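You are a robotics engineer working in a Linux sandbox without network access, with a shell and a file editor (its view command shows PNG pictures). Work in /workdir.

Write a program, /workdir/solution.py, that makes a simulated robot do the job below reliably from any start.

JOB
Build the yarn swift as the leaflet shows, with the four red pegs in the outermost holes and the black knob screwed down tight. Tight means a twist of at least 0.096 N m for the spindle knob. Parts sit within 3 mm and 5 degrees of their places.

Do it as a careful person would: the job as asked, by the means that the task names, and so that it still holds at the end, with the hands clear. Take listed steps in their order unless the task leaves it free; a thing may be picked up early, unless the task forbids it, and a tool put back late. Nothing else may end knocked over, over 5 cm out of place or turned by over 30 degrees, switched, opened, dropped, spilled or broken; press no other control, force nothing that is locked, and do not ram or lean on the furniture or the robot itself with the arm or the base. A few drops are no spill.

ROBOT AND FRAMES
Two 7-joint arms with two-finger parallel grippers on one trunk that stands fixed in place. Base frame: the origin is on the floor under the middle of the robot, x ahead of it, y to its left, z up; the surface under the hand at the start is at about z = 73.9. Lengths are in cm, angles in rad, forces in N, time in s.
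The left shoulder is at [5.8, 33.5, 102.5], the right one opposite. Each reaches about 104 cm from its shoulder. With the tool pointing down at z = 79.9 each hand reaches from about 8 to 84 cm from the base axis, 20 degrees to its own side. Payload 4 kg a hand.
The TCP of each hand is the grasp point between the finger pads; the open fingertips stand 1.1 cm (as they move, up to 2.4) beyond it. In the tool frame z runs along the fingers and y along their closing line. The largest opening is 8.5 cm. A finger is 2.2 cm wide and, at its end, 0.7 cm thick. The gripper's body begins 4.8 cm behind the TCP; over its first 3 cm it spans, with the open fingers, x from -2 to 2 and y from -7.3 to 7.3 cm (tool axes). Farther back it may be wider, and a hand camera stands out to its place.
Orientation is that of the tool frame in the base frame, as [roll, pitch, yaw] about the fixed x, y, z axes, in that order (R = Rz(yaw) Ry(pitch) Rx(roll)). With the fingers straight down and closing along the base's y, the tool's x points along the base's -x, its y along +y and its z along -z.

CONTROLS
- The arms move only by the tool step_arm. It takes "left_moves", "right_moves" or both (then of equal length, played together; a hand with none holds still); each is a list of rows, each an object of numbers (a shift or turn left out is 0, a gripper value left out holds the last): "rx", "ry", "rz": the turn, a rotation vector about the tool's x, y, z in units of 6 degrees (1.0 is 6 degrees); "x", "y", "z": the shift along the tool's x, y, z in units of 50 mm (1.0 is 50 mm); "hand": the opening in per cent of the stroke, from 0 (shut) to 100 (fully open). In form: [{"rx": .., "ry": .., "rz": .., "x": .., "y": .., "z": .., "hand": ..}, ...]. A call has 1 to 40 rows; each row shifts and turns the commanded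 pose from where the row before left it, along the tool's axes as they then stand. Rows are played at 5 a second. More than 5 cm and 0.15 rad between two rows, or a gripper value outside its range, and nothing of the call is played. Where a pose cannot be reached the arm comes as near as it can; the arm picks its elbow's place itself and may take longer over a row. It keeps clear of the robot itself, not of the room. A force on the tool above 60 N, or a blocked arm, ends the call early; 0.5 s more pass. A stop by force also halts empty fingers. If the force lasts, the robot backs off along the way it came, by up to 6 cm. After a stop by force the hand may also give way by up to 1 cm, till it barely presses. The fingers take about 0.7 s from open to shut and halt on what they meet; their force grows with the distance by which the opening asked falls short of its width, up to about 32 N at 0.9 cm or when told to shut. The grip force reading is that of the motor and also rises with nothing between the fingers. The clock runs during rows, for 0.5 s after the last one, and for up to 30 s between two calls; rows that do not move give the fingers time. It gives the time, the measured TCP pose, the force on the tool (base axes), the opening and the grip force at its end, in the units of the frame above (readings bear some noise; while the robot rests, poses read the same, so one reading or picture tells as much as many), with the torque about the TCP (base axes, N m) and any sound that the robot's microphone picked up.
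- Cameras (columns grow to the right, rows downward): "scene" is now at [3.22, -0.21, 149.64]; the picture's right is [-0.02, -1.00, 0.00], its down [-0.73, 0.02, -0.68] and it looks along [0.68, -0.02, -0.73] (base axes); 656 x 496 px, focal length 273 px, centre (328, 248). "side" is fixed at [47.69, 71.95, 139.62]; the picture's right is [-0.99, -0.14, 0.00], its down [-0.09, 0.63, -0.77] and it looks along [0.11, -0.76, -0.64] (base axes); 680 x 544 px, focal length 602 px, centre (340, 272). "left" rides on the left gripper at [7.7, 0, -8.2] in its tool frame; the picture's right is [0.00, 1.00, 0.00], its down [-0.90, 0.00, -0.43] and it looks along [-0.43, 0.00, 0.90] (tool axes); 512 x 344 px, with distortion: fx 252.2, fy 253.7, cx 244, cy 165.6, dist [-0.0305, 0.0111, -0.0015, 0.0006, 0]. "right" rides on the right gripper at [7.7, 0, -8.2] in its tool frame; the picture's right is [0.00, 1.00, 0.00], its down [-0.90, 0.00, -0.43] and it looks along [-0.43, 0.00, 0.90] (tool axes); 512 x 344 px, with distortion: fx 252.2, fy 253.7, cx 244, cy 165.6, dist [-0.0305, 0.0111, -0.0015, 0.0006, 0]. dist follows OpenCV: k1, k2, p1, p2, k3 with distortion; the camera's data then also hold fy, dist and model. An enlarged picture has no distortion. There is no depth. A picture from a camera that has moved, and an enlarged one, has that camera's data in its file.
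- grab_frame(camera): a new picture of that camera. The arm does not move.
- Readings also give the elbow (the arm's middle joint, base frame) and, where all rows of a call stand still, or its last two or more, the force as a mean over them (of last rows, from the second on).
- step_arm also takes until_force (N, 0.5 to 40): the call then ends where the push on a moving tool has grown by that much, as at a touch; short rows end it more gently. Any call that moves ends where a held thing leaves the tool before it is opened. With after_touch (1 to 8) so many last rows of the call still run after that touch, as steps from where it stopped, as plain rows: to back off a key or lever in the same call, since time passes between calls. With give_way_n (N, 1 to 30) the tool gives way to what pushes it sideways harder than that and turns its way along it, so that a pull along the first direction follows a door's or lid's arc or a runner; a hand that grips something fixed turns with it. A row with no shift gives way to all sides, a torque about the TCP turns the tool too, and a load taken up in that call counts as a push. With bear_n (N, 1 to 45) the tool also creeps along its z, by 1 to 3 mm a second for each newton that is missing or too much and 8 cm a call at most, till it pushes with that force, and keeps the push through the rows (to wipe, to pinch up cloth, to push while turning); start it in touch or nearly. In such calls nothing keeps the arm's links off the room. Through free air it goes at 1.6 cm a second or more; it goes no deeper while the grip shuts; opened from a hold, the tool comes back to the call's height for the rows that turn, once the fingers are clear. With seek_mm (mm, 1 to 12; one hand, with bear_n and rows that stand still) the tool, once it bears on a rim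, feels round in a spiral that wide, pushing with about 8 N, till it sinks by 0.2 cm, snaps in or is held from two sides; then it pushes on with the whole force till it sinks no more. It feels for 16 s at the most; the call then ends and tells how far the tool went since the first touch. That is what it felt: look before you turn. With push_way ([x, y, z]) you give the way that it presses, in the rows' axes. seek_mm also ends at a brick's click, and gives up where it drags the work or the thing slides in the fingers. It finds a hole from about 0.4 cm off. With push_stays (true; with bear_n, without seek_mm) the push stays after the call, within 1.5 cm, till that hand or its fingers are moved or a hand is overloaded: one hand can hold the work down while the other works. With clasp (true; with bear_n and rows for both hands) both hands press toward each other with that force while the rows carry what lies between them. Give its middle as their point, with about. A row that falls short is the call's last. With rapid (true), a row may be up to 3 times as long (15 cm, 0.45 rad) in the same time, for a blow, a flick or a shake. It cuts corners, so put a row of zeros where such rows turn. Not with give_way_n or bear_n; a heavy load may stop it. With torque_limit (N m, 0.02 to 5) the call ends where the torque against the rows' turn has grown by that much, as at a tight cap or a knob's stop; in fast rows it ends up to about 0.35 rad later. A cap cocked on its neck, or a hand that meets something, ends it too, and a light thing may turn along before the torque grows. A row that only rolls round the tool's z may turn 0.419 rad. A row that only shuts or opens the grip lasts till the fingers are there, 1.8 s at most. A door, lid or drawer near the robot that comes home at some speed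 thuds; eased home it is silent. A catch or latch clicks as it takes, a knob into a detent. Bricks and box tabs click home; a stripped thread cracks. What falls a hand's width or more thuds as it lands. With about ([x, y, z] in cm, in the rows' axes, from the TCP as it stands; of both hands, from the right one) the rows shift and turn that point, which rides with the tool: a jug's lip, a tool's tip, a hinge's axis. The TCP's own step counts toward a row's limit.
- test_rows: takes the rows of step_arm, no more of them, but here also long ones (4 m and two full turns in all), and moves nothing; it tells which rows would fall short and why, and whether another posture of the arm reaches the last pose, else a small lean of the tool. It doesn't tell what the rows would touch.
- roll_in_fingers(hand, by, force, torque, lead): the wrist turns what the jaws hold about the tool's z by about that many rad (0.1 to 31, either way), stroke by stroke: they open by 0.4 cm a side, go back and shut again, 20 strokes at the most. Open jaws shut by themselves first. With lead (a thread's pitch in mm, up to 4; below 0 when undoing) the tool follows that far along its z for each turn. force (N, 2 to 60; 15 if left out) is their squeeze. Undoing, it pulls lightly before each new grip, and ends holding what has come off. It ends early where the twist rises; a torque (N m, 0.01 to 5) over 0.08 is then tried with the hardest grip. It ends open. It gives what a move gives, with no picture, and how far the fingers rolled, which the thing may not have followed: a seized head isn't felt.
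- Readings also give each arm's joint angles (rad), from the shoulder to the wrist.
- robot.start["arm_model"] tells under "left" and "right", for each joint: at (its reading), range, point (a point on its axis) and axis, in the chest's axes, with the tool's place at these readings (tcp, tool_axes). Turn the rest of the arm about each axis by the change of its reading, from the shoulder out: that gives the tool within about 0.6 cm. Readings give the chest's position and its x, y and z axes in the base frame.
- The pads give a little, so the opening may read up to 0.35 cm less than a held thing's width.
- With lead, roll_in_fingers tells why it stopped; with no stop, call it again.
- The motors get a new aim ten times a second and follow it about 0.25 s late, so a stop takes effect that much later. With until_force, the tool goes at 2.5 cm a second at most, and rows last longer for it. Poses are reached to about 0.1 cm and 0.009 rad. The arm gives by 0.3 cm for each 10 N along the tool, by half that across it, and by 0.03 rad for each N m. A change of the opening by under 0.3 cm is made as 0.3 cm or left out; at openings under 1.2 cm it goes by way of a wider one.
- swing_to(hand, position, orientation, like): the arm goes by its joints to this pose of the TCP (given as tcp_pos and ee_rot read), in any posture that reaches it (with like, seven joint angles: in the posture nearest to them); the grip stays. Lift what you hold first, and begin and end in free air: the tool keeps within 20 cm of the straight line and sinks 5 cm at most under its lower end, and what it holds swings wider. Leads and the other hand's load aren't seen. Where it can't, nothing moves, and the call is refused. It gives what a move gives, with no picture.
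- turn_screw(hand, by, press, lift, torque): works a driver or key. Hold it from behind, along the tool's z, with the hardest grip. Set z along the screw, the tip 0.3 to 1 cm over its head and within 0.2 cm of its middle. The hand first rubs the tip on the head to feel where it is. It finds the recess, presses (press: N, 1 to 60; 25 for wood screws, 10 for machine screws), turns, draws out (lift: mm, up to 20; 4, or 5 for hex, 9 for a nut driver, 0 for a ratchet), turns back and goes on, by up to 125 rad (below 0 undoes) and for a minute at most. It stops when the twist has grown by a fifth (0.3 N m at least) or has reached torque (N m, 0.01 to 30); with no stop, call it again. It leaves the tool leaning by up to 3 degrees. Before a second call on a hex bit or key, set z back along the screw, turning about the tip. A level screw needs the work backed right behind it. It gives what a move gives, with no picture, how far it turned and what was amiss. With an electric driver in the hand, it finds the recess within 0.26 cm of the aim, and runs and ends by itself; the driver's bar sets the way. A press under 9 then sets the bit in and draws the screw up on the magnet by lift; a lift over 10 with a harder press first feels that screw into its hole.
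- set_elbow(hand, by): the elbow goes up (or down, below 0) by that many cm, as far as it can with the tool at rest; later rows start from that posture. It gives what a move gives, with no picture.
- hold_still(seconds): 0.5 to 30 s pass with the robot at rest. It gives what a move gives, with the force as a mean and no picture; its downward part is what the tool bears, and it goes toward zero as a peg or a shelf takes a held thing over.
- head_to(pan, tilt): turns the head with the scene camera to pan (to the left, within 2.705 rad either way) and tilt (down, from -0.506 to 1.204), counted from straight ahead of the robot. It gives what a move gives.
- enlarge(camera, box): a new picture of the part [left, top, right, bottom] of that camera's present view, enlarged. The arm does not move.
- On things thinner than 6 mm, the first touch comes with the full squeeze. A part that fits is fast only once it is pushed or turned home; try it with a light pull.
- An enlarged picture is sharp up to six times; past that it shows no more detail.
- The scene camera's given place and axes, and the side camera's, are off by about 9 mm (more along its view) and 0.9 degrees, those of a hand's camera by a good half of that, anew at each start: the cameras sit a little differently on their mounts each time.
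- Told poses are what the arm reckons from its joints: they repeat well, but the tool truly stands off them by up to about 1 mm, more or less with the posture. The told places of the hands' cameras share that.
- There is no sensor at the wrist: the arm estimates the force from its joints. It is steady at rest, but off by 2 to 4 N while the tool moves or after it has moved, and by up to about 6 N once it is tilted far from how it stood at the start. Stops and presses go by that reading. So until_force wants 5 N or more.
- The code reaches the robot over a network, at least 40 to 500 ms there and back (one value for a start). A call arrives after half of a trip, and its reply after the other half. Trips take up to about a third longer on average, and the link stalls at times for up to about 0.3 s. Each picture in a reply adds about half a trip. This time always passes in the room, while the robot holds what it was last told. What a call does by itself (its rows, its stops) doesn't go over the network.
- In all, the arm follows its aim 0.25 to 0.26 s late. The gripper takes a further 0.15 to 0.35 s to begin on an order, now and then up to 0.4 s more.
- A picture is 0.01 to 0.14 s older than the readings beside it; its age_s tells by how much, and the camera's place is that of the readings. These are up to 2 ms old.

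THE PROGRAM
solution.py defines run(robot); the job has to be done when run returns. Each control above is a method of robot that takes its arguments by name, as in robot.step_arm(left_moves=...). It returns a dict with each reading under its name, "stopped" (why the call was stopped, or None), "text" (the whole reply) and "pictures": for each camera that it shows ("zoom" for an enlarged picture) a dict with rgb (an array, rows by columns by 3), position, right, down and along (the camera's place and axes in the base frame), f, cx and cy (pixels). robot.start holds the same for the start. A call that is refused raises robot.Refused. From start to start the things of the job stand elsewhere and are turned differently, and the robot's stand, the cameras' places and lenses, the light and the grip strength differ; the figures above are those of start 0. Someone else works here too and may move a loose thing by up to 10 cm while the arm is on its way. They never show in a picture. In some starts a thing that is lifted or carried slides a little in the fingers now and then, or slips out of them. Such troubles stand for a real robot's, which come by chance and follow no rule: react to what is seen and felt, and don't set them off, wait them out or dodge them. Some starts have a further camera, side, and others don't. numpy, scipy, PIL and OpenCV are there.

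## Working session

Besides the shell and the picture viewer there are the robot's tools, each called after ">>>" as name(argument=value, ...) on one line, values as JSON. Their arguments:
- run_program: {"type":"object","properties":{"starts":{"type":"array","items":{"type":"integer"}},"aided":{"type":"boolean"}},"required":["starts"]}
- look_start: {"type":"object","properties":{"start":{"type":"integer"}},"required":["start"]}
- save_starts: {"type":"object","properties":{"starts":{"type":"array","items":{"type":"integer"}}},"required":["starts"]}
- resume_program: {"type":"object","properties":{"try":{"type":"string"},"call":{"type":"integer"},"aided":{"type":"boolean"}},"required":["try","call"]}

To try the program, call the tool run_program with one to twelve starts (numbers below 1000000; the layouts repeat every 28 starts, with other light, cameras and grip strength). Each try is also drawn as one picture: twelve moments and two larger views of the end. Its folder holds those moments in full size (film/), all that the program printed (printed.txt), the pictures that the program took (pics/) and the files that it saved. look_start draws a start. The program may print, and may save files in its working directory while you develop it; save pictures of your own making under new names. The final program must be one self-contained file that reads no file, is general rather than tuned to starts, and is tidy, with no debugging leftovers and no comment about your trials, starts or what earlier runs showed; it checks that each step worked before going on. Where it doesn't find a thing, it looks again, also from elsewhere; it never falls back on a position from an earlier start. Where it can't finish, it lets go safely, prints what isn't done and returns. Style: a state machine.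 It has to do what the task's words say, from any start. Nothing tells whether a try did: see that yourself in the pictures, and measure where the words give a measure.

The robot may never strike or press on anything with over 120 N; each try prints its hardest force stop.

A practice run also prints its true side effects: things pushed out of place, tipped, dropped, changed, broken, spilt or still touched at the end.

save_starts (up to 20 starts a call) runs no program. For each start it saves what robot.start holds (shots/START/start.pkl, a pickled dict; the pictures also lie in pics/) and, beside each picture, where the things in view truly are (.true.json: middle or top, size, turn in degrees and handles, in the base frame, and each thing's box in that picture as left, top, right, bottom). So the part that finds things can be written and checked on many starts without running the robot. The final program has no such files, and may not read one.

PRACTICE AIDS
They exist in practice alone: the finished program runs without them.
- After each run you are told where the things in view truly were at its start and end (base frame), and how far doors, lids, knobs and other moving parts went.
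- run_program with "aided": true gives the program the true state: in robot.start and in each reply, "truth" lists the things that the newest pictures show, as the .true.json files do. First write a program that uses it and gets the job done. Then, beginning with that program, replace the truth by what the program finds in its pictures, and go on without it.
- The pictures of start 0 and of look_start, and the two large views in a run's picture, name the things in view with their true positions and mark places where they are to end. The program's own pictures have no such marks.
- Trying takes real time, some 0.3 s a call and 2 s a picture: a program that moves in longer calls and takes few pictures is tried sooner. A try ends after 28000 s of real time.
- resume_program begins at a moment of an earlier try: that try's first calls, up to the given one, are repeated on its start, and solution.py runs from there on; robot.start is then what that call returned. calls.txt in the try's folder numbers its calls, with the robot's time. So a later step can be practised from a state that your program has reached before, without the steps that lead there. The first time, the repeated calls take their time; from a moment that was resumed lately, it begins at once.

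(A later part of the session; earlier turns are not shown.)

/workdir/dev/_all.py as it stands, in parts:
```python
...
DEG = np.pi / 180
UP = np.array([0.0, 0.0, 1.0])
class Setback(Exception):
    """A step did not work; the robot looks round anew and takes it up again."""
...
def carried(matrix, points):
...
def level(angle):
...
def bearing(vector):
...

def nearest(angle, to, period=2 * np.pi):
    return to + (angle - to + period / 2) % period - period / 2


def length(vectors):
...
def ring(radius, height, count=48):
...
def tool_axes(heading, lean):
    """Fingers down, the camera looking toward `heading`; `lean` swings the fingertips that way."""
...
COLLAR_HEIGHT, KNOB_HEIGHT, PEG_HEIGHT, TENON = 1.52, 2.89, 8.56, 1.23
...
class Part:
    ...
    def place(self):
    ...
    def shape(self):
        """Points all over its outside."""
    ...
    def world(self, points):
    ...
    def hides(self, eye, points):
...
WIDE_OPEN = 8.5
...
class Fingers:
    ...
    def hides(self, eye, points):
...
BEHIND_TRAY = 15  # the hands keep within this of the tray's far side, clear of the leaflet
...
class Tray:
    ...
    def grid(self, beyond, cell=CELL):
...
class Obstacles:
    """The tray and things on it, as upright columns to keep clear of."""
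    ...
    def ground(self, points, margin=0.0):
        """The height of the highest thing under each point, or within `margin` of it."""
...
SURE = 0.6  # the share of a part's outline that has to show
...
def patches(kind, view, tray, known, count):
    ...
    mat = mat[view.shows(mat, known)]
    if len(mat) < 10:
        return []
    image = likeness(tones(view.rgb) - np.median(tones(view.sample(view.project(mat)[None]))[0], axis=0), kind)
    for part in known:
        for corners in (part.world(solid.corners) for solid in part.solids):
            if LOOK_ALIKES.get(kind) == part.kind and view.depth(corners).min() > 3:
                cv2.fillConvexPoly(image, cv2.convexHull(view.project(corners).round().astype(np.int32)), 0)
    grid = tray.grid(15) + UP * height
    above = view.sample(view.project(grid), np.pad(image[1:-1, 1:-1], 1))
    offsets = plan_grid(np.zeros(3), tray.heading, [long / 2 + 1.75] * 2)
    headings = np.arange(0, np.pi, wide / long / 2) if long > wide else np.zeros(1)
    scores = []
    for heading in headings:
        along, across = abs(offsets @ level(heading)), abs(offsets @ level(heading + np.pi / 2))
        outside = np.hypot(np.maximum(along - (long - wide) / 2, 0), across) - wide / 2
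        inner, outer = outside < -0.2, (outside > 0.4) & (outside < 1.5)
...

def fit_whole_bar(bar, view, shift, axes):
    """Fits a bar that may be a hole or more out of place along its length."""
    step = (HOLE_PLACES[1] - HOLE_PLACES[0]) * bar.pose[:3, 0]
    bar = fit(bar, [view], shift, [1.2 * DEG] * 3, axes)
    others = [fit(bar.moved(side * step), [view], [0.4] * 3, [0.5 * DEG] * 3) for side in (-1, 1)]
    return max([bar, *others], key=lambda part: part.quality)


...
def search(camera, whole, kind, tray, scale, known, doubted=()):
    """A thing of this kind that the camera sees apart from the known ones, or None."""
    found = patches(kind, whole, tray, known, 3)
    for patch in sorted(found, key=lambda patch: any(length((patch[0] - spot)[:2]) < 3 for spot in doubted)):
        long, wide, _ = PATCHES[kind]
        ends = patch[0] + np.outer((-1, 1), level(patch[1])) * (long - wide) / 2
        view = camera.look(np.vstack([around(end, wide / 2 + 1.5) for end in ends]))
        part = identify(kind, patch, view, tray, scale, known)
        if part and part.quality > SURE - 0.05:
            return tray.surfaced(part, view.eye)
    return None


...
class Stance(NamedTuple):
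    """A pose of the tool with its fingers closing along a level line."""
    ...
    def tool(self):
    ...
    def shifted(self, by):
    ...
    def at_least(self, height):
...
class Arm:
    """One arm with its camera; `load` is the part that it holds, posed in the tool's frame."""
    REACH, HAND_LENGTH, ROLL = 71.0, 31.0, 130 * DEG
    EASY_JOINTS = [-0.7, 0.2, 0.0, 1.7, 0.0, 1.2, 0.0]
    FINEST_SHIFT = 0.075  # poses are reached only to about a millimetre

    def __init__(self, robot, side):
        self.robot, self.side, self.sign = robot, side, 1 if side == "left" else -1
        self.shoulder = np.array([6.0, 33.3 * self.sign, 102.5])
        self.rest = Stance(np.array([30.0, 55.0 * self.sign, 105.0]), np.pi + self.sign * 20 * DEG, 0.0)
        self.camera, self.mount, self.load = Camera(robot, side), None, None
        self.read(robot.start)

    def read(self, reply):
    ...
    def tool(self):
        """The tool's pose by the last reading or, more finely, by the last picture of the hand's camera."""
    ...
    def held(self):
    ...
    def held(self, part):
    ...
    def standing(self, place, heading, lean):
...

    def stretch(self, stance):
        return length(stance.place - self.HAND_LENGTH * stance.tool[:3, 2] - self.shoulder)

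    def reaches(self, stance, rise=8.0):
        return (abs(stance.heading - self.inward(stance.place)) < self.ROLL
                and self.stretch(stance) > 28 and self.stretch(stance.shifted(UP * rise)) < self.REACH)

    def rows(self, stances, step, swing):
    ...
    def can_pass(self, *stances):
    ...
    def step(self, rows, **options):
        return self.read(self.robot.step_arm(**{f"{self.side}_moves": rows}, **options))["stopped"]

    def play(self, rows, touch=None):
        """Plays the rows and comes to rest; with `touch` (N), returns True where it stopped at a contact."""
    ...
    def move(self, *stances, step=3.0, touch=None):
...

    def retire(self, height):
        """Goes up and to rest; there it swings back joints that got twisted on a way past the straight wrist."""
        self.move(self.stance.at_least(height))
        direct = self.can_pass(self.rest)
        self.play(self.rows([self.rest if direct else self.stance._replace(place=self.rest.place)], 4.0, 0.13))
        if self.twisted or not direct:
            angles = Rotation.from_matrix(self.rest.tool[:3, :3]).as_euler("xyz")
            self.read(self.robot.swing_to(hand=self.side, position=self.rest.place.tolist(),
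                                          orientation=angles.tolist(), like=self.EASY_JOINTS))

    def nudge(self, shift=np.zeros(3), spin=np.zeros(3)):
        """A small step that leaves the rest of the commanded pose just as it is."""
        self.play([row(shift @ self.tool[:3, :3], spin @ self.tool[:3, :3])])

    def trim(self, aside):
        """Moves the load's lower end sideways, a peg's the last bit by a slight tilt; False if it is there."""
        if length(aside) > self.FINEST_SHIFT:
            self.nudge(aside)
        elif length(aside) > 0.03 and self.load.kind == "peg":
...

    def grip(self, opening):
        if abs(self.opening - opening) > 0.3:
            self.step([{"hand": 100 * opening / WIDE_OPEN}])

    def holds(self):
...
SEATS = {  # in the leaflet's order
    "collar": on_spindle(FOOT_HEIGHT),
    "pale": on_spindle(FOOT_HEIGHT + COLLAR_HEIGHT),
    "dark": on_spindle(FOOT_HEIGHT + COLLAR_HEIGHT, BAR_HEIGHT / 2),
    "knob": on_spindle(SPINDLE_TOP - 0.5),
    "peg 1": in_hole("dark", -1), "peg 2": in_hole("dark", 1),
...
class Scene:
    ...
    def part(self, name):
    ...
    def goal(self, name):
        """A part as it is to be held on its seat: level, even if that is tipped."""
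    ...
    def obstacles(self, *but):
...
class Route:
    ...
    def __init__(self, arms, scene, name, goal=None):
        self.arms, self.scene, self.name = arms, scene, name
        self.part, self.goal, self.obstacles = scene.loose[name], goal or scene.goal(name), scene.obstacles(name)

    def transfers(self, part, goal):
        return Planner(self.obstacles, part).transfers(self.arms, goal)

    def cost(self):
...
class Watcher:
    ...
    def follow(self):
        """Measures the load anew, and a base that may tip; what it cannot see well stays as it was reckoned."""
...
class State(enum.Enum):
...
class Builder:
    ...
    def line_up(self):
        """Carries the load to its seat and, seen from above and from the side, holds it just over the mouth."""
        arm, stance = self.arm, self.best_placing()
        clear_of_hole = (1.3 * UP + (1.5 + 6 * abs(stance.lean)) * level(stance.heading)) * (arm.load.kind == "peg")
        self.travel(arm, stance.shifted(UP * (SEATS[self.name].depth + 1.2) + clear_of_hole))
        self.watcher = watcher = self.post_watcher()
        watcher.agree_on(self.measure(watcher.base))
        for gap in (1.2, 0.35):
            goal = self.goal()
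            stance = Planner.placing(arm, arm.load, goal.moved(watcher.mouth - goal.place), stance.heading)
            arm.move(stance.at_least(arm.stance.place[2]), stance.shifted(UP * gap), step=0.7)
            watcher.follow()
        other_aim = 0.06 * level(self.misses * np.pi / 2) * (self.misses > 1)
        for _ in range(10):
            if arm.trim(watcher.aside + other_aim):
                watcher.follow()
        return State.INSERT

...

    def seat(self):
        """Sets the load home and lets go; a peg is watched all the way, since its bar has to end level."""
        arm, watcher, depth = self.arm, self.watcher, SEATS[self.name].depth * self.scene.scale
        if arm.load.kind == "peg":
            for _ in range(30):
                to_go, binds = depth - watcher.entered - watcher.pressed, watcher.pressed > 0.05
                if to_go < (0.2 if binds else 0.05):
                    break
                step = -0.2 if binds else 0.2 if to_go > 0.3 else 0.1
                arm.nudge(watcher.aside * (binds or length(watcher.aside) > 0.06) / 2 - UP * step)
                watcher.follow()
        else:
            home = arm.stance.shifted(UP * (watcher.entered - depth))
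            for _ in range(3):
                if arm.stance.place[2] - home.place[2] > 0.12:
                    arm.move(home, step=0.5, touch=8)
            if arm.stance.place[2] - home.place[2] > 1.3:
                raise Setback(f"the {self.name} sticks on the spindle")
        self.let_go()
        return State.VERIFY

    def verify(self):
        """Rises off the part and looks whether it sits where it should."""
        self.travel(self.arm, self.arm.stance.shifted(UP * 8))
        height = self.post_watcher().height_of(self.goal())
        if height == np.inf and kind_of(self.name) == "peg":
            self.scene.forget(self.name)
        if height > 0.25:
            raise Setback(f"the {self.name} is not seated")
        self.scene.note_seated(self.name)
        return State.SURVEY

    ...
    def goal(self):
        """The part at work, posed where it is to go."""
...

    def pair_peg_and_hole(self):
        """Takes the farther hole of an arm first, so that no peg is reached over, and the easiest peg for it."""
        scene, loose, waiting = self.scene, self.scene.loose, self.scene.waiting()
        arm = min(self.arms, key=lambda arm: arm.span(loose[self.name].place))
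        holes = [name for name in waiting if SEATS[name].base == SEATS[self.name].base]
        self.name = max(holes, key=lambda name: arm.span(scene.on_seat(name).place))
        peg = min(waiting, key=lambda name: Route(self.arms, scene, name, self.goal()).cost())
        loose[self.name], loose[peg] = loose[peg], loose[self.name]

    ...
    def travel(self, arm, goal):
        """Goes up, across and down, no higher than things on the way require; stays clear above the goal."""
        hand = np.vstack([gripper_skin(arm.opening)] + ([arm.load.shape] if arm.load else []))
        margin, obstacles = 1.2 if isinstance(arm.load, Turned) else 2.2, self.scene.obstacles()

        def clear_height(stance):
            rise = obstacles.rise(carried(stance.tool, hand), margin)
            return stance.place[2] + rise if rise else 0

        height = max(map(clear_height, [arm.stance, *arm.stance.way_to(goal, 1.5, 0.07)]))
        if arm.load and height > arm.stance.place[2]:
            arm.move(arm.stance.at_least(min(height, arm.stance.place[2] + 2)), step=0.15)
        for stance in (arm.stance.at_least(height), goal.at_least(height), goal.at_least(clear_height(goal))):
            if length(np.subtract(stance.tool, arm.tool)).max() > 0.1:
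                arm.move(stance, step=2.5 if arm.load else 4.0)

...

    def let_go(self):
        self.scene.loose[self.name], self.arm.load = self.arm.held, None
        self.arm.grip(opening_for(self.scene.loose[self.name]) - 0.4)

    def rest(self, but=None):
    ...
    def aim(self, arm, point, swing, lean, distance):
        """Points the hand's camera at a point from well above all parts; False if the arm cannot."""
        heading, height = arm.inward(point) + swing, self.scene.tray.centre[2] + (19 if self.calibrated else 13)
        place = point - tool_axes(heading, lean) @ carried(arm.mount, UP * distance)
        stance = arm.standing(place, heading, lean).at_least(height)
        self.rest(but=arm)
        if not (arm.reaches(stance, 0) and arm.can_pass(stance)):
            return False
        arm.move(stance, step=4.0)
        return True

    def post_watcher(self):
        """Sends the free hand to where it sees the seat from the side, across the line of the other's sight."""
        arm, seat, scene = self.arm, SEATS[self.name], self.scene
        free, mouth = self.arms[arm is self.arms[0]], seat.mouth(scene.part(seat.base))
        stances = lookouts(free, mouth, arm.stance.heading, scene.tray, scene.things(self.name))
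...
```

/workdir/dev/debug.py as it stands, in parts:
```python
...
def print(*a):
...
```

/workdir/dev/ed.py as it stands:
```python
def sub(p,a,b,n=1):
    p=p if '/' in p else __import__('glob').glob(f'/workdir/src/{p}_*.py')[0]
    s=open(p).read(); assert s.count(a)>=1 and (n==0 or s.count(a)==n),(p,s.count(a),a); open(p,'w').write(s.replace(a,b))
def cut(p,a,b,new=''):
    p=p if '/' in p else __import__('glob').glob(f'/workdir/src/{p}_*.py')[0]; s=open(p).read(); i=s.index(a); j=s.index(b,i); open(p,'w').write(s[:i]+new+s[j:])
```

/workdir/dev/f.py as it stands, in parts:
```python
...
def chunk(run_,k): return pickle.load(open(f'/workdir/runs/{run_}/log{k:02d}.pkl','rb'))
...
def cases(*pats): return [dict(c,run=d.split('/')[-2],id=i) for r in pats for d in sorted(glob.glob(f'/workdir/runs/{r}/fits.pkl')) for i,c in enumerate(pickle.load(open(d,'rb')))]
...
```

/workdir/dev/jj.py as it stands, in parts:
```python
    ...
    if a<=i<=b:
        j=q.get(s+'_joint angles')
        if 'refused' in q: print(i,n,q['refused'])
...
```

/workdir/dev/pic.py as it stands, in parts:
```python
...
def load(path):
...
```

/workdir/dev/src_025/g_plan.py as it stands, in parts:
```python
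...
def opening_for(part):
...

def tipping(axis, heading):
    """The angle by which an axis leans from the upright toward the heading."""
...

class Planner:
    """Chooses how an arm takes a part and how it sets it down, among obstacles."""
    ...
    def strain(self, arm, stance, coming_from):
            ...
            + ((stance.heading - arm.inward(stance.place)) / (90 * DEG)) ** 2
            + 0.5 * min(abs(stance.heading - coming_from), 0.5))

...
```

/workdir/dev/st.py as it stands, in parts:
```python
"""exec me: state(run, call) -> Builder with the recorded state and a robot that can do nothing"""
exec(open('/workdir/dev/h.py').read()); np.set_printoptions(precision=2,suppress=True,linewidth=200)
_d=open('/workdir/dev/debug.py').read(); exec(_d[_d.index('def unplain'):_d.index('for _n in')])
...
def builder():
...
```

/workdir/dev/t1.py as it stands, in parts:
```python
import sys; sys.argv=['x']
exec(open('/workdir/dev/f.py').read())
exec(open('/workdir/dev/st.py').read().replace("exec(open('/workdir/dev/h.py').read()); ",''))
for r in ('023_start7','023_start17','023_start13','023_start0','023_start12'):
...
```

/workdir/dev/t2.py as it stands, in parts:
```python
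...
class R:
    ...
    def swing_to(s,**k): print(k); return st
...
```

View /workdir/dev/m.png

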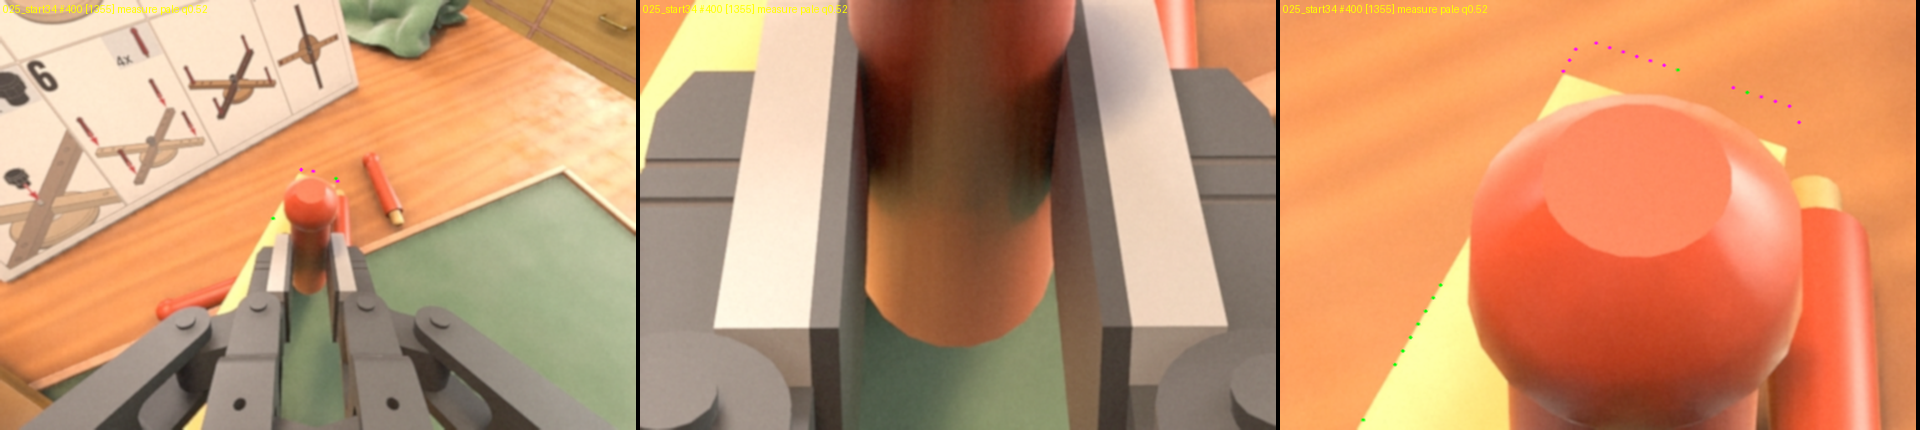

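```bash
cd /workdir
python3 - <<'E'
exec(open('dev/ed.py').read())
# ---- arm
sub('f','''    REACH, HAND_LENGTH, ROLL = 71.0, 31.0, 130 * DEG
    EASY_JOINTS = [-0.7, 0.2, 0.0, 1.7, 0.0, 1.2, 0.0]
''','''    UPPER_ARM, FOREARM, HAND = 42.1, 31.45, 31.0
    REACH, ROLL, LEAST_BEND, MOST_BEND = 71.0, 130 * DEG, 15 * DEG, 110 * DEG
''')
cut('f','    def stretch(self','    def reaches(','''    def wrist(self, stance):
        """The wrist's place, from the shoulder."""
        return stance.place - self.HAND * stance.tool[:3, 2] - self.shoulder

    def stretch(self, stance):
        return length(self.wrist(stance))

    def bend(self, stance):
        """By how much the hand points lower than the forearm, with the elbow up."""
        wrist, stretch, fingers = self.wrist(stance), self.stretch(stance), stance.tool[:3, 2]
        cosine = (stretch ** 2 + self.FOREARM ** 2 - self.UPPER_ARM ** 2) / (2 * stretch * self.FOREARM)
        return np.arcsin(wrist[2] / stretch) + np.arcsin(np.clip(cosine, -1, 1)) - tipping(-fingers, bearing(wrist))

    def raised(self, stance, height):
        """The stance at this height at least, leaning back on the way up as far as the arm needs."""
        high = stance.at_least(height)
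        leans = np.linspace(stance.lean, stance.lean - 2 * DEG * (high.place[2] - stance.place[2]), 8)
        return next((option for option in (high._replace(lean=lean) for lean in leans)
                     if self.bend(option) < self.MOST_BEND and self.stretch(option) < self.REACH), high)

''')
cut('f','    def retire(self','    def nudge(','''    def retire(self, height):
        """Goes up and to rest, with its joints in their usual posture."""
        self.play(self.rows([self.raised(self.stance, height)], 3.0, 0.13))
        direct = self.can_pass(self.rest)
        if direct:
            self.move(self.rest, step=4.0)
        if self.twisted or not direct:
            self.untwist()
            self.move(self.rest, step=4.0)

    def untwist(self):
        """Straightens the wrist, so that the joints can swing back while the hand hardly moves."""
        straight = Stance(self.shoulder + (45, 0, 14), np.pi, -65 * DEG)
        self.play(self.rows([self.stance._replace(place=straight.place), straight], 4.0, 0.13))
        self.read(self.robot.swing_to(hand=self.side, position=straight.place.tolist(), like=[0, 0, 0, 2, 0, 0, 0],
                                      orientation=Rotation.from_matrix(straight.tool[:3, :3]).as_euler("xyz").tolist()))

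''')
s=open('src/g_plan.py').read(); i=s.index('def tipping'); j=s.index('class Planner'); tip=s[i:j]
sub('g',tip,''); sub('a','def nearest(',tip+'def nearest(')
sub('g','''            + 0.5 * min(abs(stance.heading - coming_from), 0.5))''','''            + 0.5 * min(abs(stance.heading - coming_from), 0.5) + 2 * (arm.bend(stance) < arm.LEAST_BEND))''')
# ---- job
sub('k','''(arm.stance.at_least(height), goal.at_least(height), goal.at_least(clear_height(goal))):''','''(arm.raised(arm.stance, height), arm.raised(goal, height), goal.at_least(clear_height(goal))):''')
cut('k','''        place = point - tool_axes(heading, lean) @ carried''','''    def post_watcher''','''        stances = (arm.standing(point - tool_axes(heading, lean) @ carried(arm.mount, UP * distance), heading, lean)
                   .at_least(height) for lean in np.arange(lean, 1, 2 * DEG))
        stance = next((stance for stance in stances if arm.bend(stance) > arm.LEAST_BEND), None)
        self.rest(but=arm)
        if not (stance and arm.reaches(stance, 0) and arm.can_pass(stance)):
            return False
        arm.move(stance, step=4.0)
        return True

''')
sub('k','''        clear_of_hole = (1.3 * UP + (1.5 + 6 * abs(stance.lean)) * level(stance.heading)) * (arm.load.kind == "peg")
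        self.travel(arm, stance.shifted(UP * (SEATS[self.name].depth + 1.2) + clear_of_hole))
''','''        over = stance.shifted(UP * (SEATS[self.name].depth + 1.2))
        self.travel(arm, self.clear_of_hole(over) if arm.load.kind == "peg" else over)
''')
sub('k','''    def pair_peg_and_hole(self):''','''    def clear_of_hole(self, over):
        """A stance beyond the hole, in which the peg does not hide it from the hand's camera."""
        arm, rim = self.arm, self.goal().world(ring(1.1, TENON, 12))
        for ahead in np.arange(1.5 + 6 * abs(over.lean), 14):
            stance = over.shifted(1.3 * UP + ahead * level(over.heading))
            if not arm.load.hides(arm.mount[:3, 3], carried(np.linalg.inv(stance.tool), rim)).any():
                break
        return stance

    def pair_peg_and_hole(self):''')
cut('k','''    def seat(self):''','''    def verify(self):''','''    def seat(self):
        """Sets the load home and lets go."""
        depth = SEATS[self.name].depth * self.scene.scale
        if self.arm.load.kind == "peg":
            self.sink_peg(depth)
        else:
            self.slide_down_spindle(depth)
        self.let_go()
        return State.VERIFY

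''')
sub('k','''    def let_go(self):
        self.scene.loose[self.name], self.arm.load = self.arm.held, None
        self.arm.grip(opening_for(self.scene.loose[self.name]) - 0.4)
''','''    def slide_down_spindle(self, depth):
        """Goes down, and a little to each side where the load catches on the end of the thread."""
        arm = self.arm
        home = arm.stance.shifted(UP * (self.watcher.entered - depth))
        for attempt in range(12):
            there = home.shifted(0.1 * level(attempt * 135 * DEG) * (attempt > 0))
            arm.move(there.at_least(arm.stance.place[2] - 0.1), there, step=0.5, touch=8 + attempt)
            if arm.stance.place[2] - home.place[2] < (0.12 if attempt < 3 else 0.3):
                return
        raise Setback(f"the {self.name} sticks on the spindle")

    def sink_peg(self, depth):
        """Lowers a peg till it just bears on its arm, and stands it upright: let go any other way, it may jump out."""
        arm, watcher = self.arm, self.watcher
        for attempt in range(30):
            gap, bears = depth - watcher.entered, watcher.pressed > 0.04
            if gap < (0.1 + 0.01 * attempt if bears else -0.1) and watcher.pressed > -0.1:
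                break
            step = -0.2 if bears else 0.2 if gap - watcher.pressed > 0.25 else 0.1
            arm.nudge(watcher.aside * (bears or length(watcher.aside) > 0.06) / 2 - UP * step)
            watcher.follow()
        for _ in range(3):
            tilt = np.cross(arm.held.axis, UP)
            if length(tilt) > 0.35 * DEG:
                arm.nudge(spin=tilt)
                watcher.follow()

    def let_go(self):
        arm = self.arm
        self.scene.loose[self.name], arm.load = arm.held, None
        arm.grip(*(opening_for(self.scene.loose[self.name]) - np.array([1.8, 1.45, 1.1, 0.4])))
''')
sub('f','''    def grip(self, opening):
        if abs(self.opening - opening) > 0.3:
            self.step([{"hand": 100 * opening / WIDE_OPEN}])
''','''    def grip(self, *openings):
        if abs(self.opening - openings[-1]) > 0.3:
            self.step([{"hand": 100 * opening / WIDE_OPEN} for opening in openings])
''')
# ---- search
sub('e','''        if part and part.quality > SURE - 0.05:''','''        if part and part.quality > (SURE / 2 if kind == "foot" else SURE - 0.05):  # the cross may hide half of the foot''')
sub('e','tray.grid(15)','tray.grid(BEHIND_TRAY + 5)')
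# ---- covered parts
sub('i','''    def transfers(self, part, goal):
        return Planner(self.obstacles, part).transfers(self.arms, goal)
''','''        self.cross = Obstacles(scene.tray, [scene.part(name) for name in ("pale", "dark") if name in scene.seated])

    def transfers(self, part, goal):
        under_cross = (self.cross.ground(part.shape, 0.8) > part.shape[:, 2].max() + 0.5).any()
        return [] if under_cross else Planner(self.obstacles, part).transfers(self.arms, goal)
''')
sub('i','''scene.obstacles(name)

        self.cross''','''scene.obstacles(name)
        self.cross''')
E
cat > dev/t4.py <<'E'
import sys; sys.argv=['x']
exec(open('/workdir/dev/f.py').read())
exec(open('/workdir/dev/st.py').read().replace("exec(open('/workdir/dev/h.py').read()); ",''))
B=builder(); E=[]
for r in ('025_start38','025_start46'):
  for k in range(8):
    for n,kw,q in chunk(r,k):
        if n=='step_arm':
            for a in B.arms:
                a.read(q); j=q[a.side+'_joint angles']; E.append((a.bend(a.stance),j[5],j[4]))
E=np.unique(np.round(E,1),axis=0); print(len(E),np.percentile(E[:,0]-E[:,1],[0,5,50,95,100])); print(E[:6].T,E[-6:].T)
a=B.arms[0]; s=Stance(a.shoulder+(45,0,14),np.pi,-65*DEG); print(a.bend(s),a.wrist(s),a.stretch(s),a.bend(a.rest))
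C=[c for c in cases('02[345]*') if c['who']=='fit_whole_bar' and c['shift'][0]>0.5]
print(sorted((round(c['q'],2),c['views'][0][2][0],c['run'][1:3]+c['run'][9:],c['id']) for c in C)[:14])
E
python3 dev/t4.py; cut -c1-150 dev/prof.txt | head -8
```

```text
221 [-1.2 -0.4  0.3  1.   2. ]
[[ 0.5  0.5  0.6  0.6  0.6  0.7]
 [ 0.5  1.7  0.6  1.7  1.8  0.7]
 [ 0.3 -0.3  0.3 -0.2 -0.2  0.2]] [[ 1.9  1.9  2.   2.   2.   2. ]
 [ 0.9  1.   0.8  1.1  1.2  1.2]
 [-0.4 -0.8 -0.6 -0.8 -0.8 -0.7]]
2.2657595651623406 [16.9  0.  27.1] 31.941100878940812 1.295533454386436
[(0.64, 'l', '2530', 6), (0.64, 'l', '2530', 19), (0.66, 'l', '251', 19), (0.66, 'r', '258', 52), (0.68, 'r', '248', 13), (0.73, 's', '2419', 20), (0.73, 's', '2547', 0), (0.77, 's', '2419', 0), (0.91, 'l', '239', 6), (0.91, 'l', '2534', 6), (0.93, 'l', '2415', 6), (0.93, 'l', '246', 6), (0.93, 's', '2538', 0), (0.94, 'l', '2546', 6)]
         129167962 function calls (129150730 primitive calls) in 199.721 seconds

   Ordered by: cumulative time
   List reduced from 2368 to 22 due to restriction <22>

   ncalls  tottime  percall  cumtime  percall filename:lineno(function)
        2    0.004    0.002  262.001  131.001 /workdir/dev/_all.py:1276(push)
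       14    0.001    0.000  225.910   16.136 /workdir/dev/_all.py:1269(stopover)
```

```bash
cd /workdir && ls -la src dev && wc -l src/*
```

```text
dev:
total 36160
drwxr-xr-x 9 agent agent     4096 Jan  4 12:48 .
drwxr-xr-x 9 agent agent     4096 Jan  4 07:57 ..
-rw-r--r-- 1 agent agent    91902 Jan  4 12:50 _all.py
-rw-r--r-- 1 agent agent     5173 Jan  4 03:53 base.py
drwxr-xr-x 2 agent agent     4096 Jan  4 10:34 cache
-rw-r--r-- 1 agent agent      510 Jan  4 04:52 cal_010_start1.pkl
-rw-r--r-- 1 agent agent      510 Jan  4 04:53 cal_010_start10.pkl
-rw-r--r-- 1 agent agent      510 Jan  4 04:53 cal_010_start12.pkl
-rw-r--r-- 1 agent agent      510 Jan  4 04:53 cal_010_start13.pkl
-rw-r--r-- 1 agent agent      510 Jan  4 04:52 cal_010_start2.pkl
-rw-r--r-- 1 agent agent      510 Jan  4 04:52 cal_010_start7.pkl
-rw-r--r-- 1 agent agent      510 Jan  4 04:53 cal_012_start11.pkl
-rw-r--r-- 1 agent agent      510 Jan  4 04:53 cal_012_start14.pkl
-rw-r--r-- 1 agent agent      510 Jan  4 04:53 cal_012_start15.pkl
-rw-r--r-- 1 agent agent      510 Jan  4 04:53 cal_012_start16.pkl
-rw-r--r-- 1 agent agent      510 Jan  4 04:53 cal_012_start17.pkl
-rw-r--r-- 1 agent agent      510 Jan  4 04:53 cal_012_start19.pkl
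-rw-r--r-- 1 agent agent      510 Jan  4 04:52 cal_012_start3.pkl
-rw-r--r-- 1 agent agent      510 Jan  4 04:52 cal_012_start4.pkl
-rw-r--r-- 1 agent agent      510 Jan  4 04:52 cal_012_start5.pkl
-rw-r--r-- 1 agent agent      510 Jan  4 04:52 cal_012_start6.pkl
-rw-r--r-- 1 agent agent      510 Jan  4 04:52 cal_012_start8.pkl
-rw-r--r-- 1 agent agent      510 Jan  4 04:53 cal_012_start9.pkl
-rw-r--r-- 1 agent agent      510 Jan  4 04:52 cal_013_start0.pkl
-rw-r--r-- 1 agent agent      510 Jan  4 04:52 cal_013_start3.pkl
-rw-r--r-- 1 agent agent      510 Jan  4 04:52 cal_013_start8.pkl
-rw-r--r-- 1 agent agent     1002 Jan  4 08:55 cmd.py
-rw-r--r-- 1 agent agent      393 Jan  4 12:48 cyc.py
-rw-r--r-- 1 agent agent     7739 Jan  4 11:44 debug.py
-rw-r--r-- 1 agent agent     1320 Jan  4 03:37 e1.py
-rw-r--r-- 1 agent agent     7697 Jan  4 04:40 e10.py
-rw-r--r-- 1 agent agent      916 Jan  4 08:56 e11.py
-rw-r--r-- 1 agent agent     1383 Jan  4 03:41 e2.py
-rw-r--r-- 1 agent agent     1560 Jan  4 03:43 e3.py
-rw-r--r-- 1 agent agent     1171 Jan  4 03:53 e4.py
-rw-r--r-- 1 agent agent     2581 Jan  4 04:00 e5.py
-rw-r--r-- 1 agent agent     1197 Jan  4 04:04 e6.py
-rw-r--r-- 1 agent agent     5852 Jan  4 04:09 e7.py
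-rw-r--r-- 1 agent agent      593 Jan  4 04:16 e8.py
-rw-r--r-- 1 agent agent     6160 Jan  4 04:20 e9.py
-rw-r--r-- 1 agent agent      406 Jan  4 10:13 ed.py
-rw-r--r-- 1 agent agent     1702 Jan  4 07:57 f.py
-rw-r--r-- 1 agent agent 11931127 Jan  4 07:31 fits_016_start3.pkl
-rw-r--r-- 1 agent agent 21364058 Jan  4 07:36 fits_016_start9.pkl
-rw-r--r-- 1 agent agent     1116 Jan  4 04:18 gv.py
-rw-r--r-- 1 agent agent     1938 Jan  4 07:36 h.py
-rw-r--r-- 1 agent agent      610 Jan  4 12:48 jj.py
-rw-r--r-- 1 agent agent   169448 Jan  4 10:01 joints.npy
-rw-r--r-- 1 agent agent      923 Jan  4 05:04 lay.py
-rw-r--r-- 1 agent agent      728 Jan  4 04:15 lg.py
-rw-r--r-- 1 agent agent      938 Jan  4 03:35 list.py
-rw-r--r-- 1 agent agent   715463 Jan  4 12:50 m.png
-rw-r--r-- 1 agent agent   538477 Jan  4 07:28 m0.png
-rw-r--r-- 1 agent agent  1842558 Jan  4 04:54 m1.png
-rw-r--r-- 1 agent agent     2812 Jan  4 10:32 mc.py
-rwxr-xr-x 1 agent agent      232 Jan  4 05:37 mk.sh
-rw-r--r-- 1 agent agent      599 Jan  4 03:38 mont.py
-rw-r--r-- 1 agent agent     2082 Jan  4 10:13 p1.py
-rw-r--r-- 1 agent agent      683 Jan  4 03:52 pic.py
-rw-r--r-- 1 agent agent      844 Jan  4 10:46 plot.py
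-rw-r--r-- 1 agent agent      349 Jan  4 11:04 prof.py
-rw-r--r-- 1 agent agent     1984 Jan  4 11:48 prof.txt
-rw-r--r-- 1 agent agent     1068 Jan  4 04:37 r1.py
-rw-r--r-- 1 agent agent     1614 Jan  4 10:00 rel.py
-rw-r--r-- 1 agent agent      605 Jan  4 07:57 res.py
-rw-r--r-- 1 agent agent     1697 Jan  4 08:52 resid.py
drwxr-xr-x 2 agent agent     4096 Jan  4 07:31 src_016
drwxr-xr-x 2 agent agent     4096 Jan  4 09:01 src_021
drwxr-xr-x 2 agent agent     4096 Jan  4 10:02 src_023
drwxr-xr-x 2 agent agent     4096 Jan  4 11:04 src_024
drwxr-xr-x 2 agent agent     4096 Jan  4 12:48 src_025
drwxr-xr-x 2 agent agent     4096 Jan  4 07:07 src_old
-rw-r--r-- 1 agent agent      823 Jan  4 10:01 st.py
-rw-r--r-- 1 agent agent     1046 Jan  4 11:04 t1.py
-rw-r--r-- 1 agent agent      490 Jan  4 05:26 t10.py
-rw-r--r-- 1 agent agent       69 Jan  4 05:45 t11.py
-rw-r--r-- 1 agent agent     1011 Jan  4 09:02 t12.py
-rw-r--r-- 1 agent agent     1154 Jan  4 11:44 t2.py
-rw-r--r-- 1 agent agent      617 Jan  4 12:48 t3.py
-rw-r--r-- 1 agent agent      842 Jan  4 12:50 t4.py
-rw-r--r-- 1 agent agent     1147 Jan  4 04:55 t5.py
-rw-r--r-- 1 agent agent     1484 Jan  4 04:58 t6.py
-rw-r--r-- 1 agent agent     1270 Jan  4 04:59 t7.py
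-rw-r--r-- 1 agent agent     1136 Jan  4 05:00 t8.py
-rw-r--r-- 1 agent agent      819 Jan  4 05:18 t9.py
-rw-r--r-- 1 agent agent      875 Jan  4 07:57 tt.py
-rw-r--r-- 1 agent agent      646 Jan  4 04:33 v1.py
-rw-r--r-- 1 agent agent      609 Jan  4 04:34 v2.py
-rw-r--r-- 1 agent agent      420 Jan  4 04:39 v3.py
-rw-r--r-- 1 agent agent     1236 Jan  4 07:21 x1.py
-rw-r--r-- 1 agent agent     3601 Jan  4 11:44 x_release.py

src:
total 120
drwxr-xr-x 2 agent agent  4096 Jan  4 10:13 .
drwxr-xr-x 9 agent agent  4096 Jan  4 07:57 ..
-rw-r--r-- 1 agent agent  3993 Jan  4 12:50 a_geom.py
-rw-r--r-- 1 agent agent 10448 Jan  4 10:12 b_parts.py
-rw-r--r-- 1 agent agent  9515 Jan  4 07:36 c_fit.py
-rw-r--r-- 1 agent agent  1915 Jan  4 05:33 d_calib.py
-rw-r--r-- 1 agent agent 11558 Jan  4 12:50 e_find.py
-rw-r--r-- 1 agent agent  8228 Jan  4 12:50 f_arm.py
-rw-r--r-- 1 agent agent  7400 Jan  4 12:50 g_plan.py
-rw-r--r-- 1 agent agent  4328 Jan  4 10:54 h_scene.py
-rw-r--r-- 1 agent agent  6168 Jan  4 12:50 i_route.py
-rw-r--r-- 1 agent agent  3508 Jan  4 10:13 j_watch.py
-rw-r--r-- 1 agent agent 24841 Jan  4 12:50 k_job.py
  124 src/a_geom.py
  225 src/b_parts.py
  188 src/c_fit.py
   44 src/d_calib.py
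  221 src/e_find.py
  179 src/f_arm.py
  132 src/g_plan.py
  102 src/h_scene.py
  103 src/i_route.py
   70 src/j_watch.py
  507 src/k_job.py
 1895 total
```

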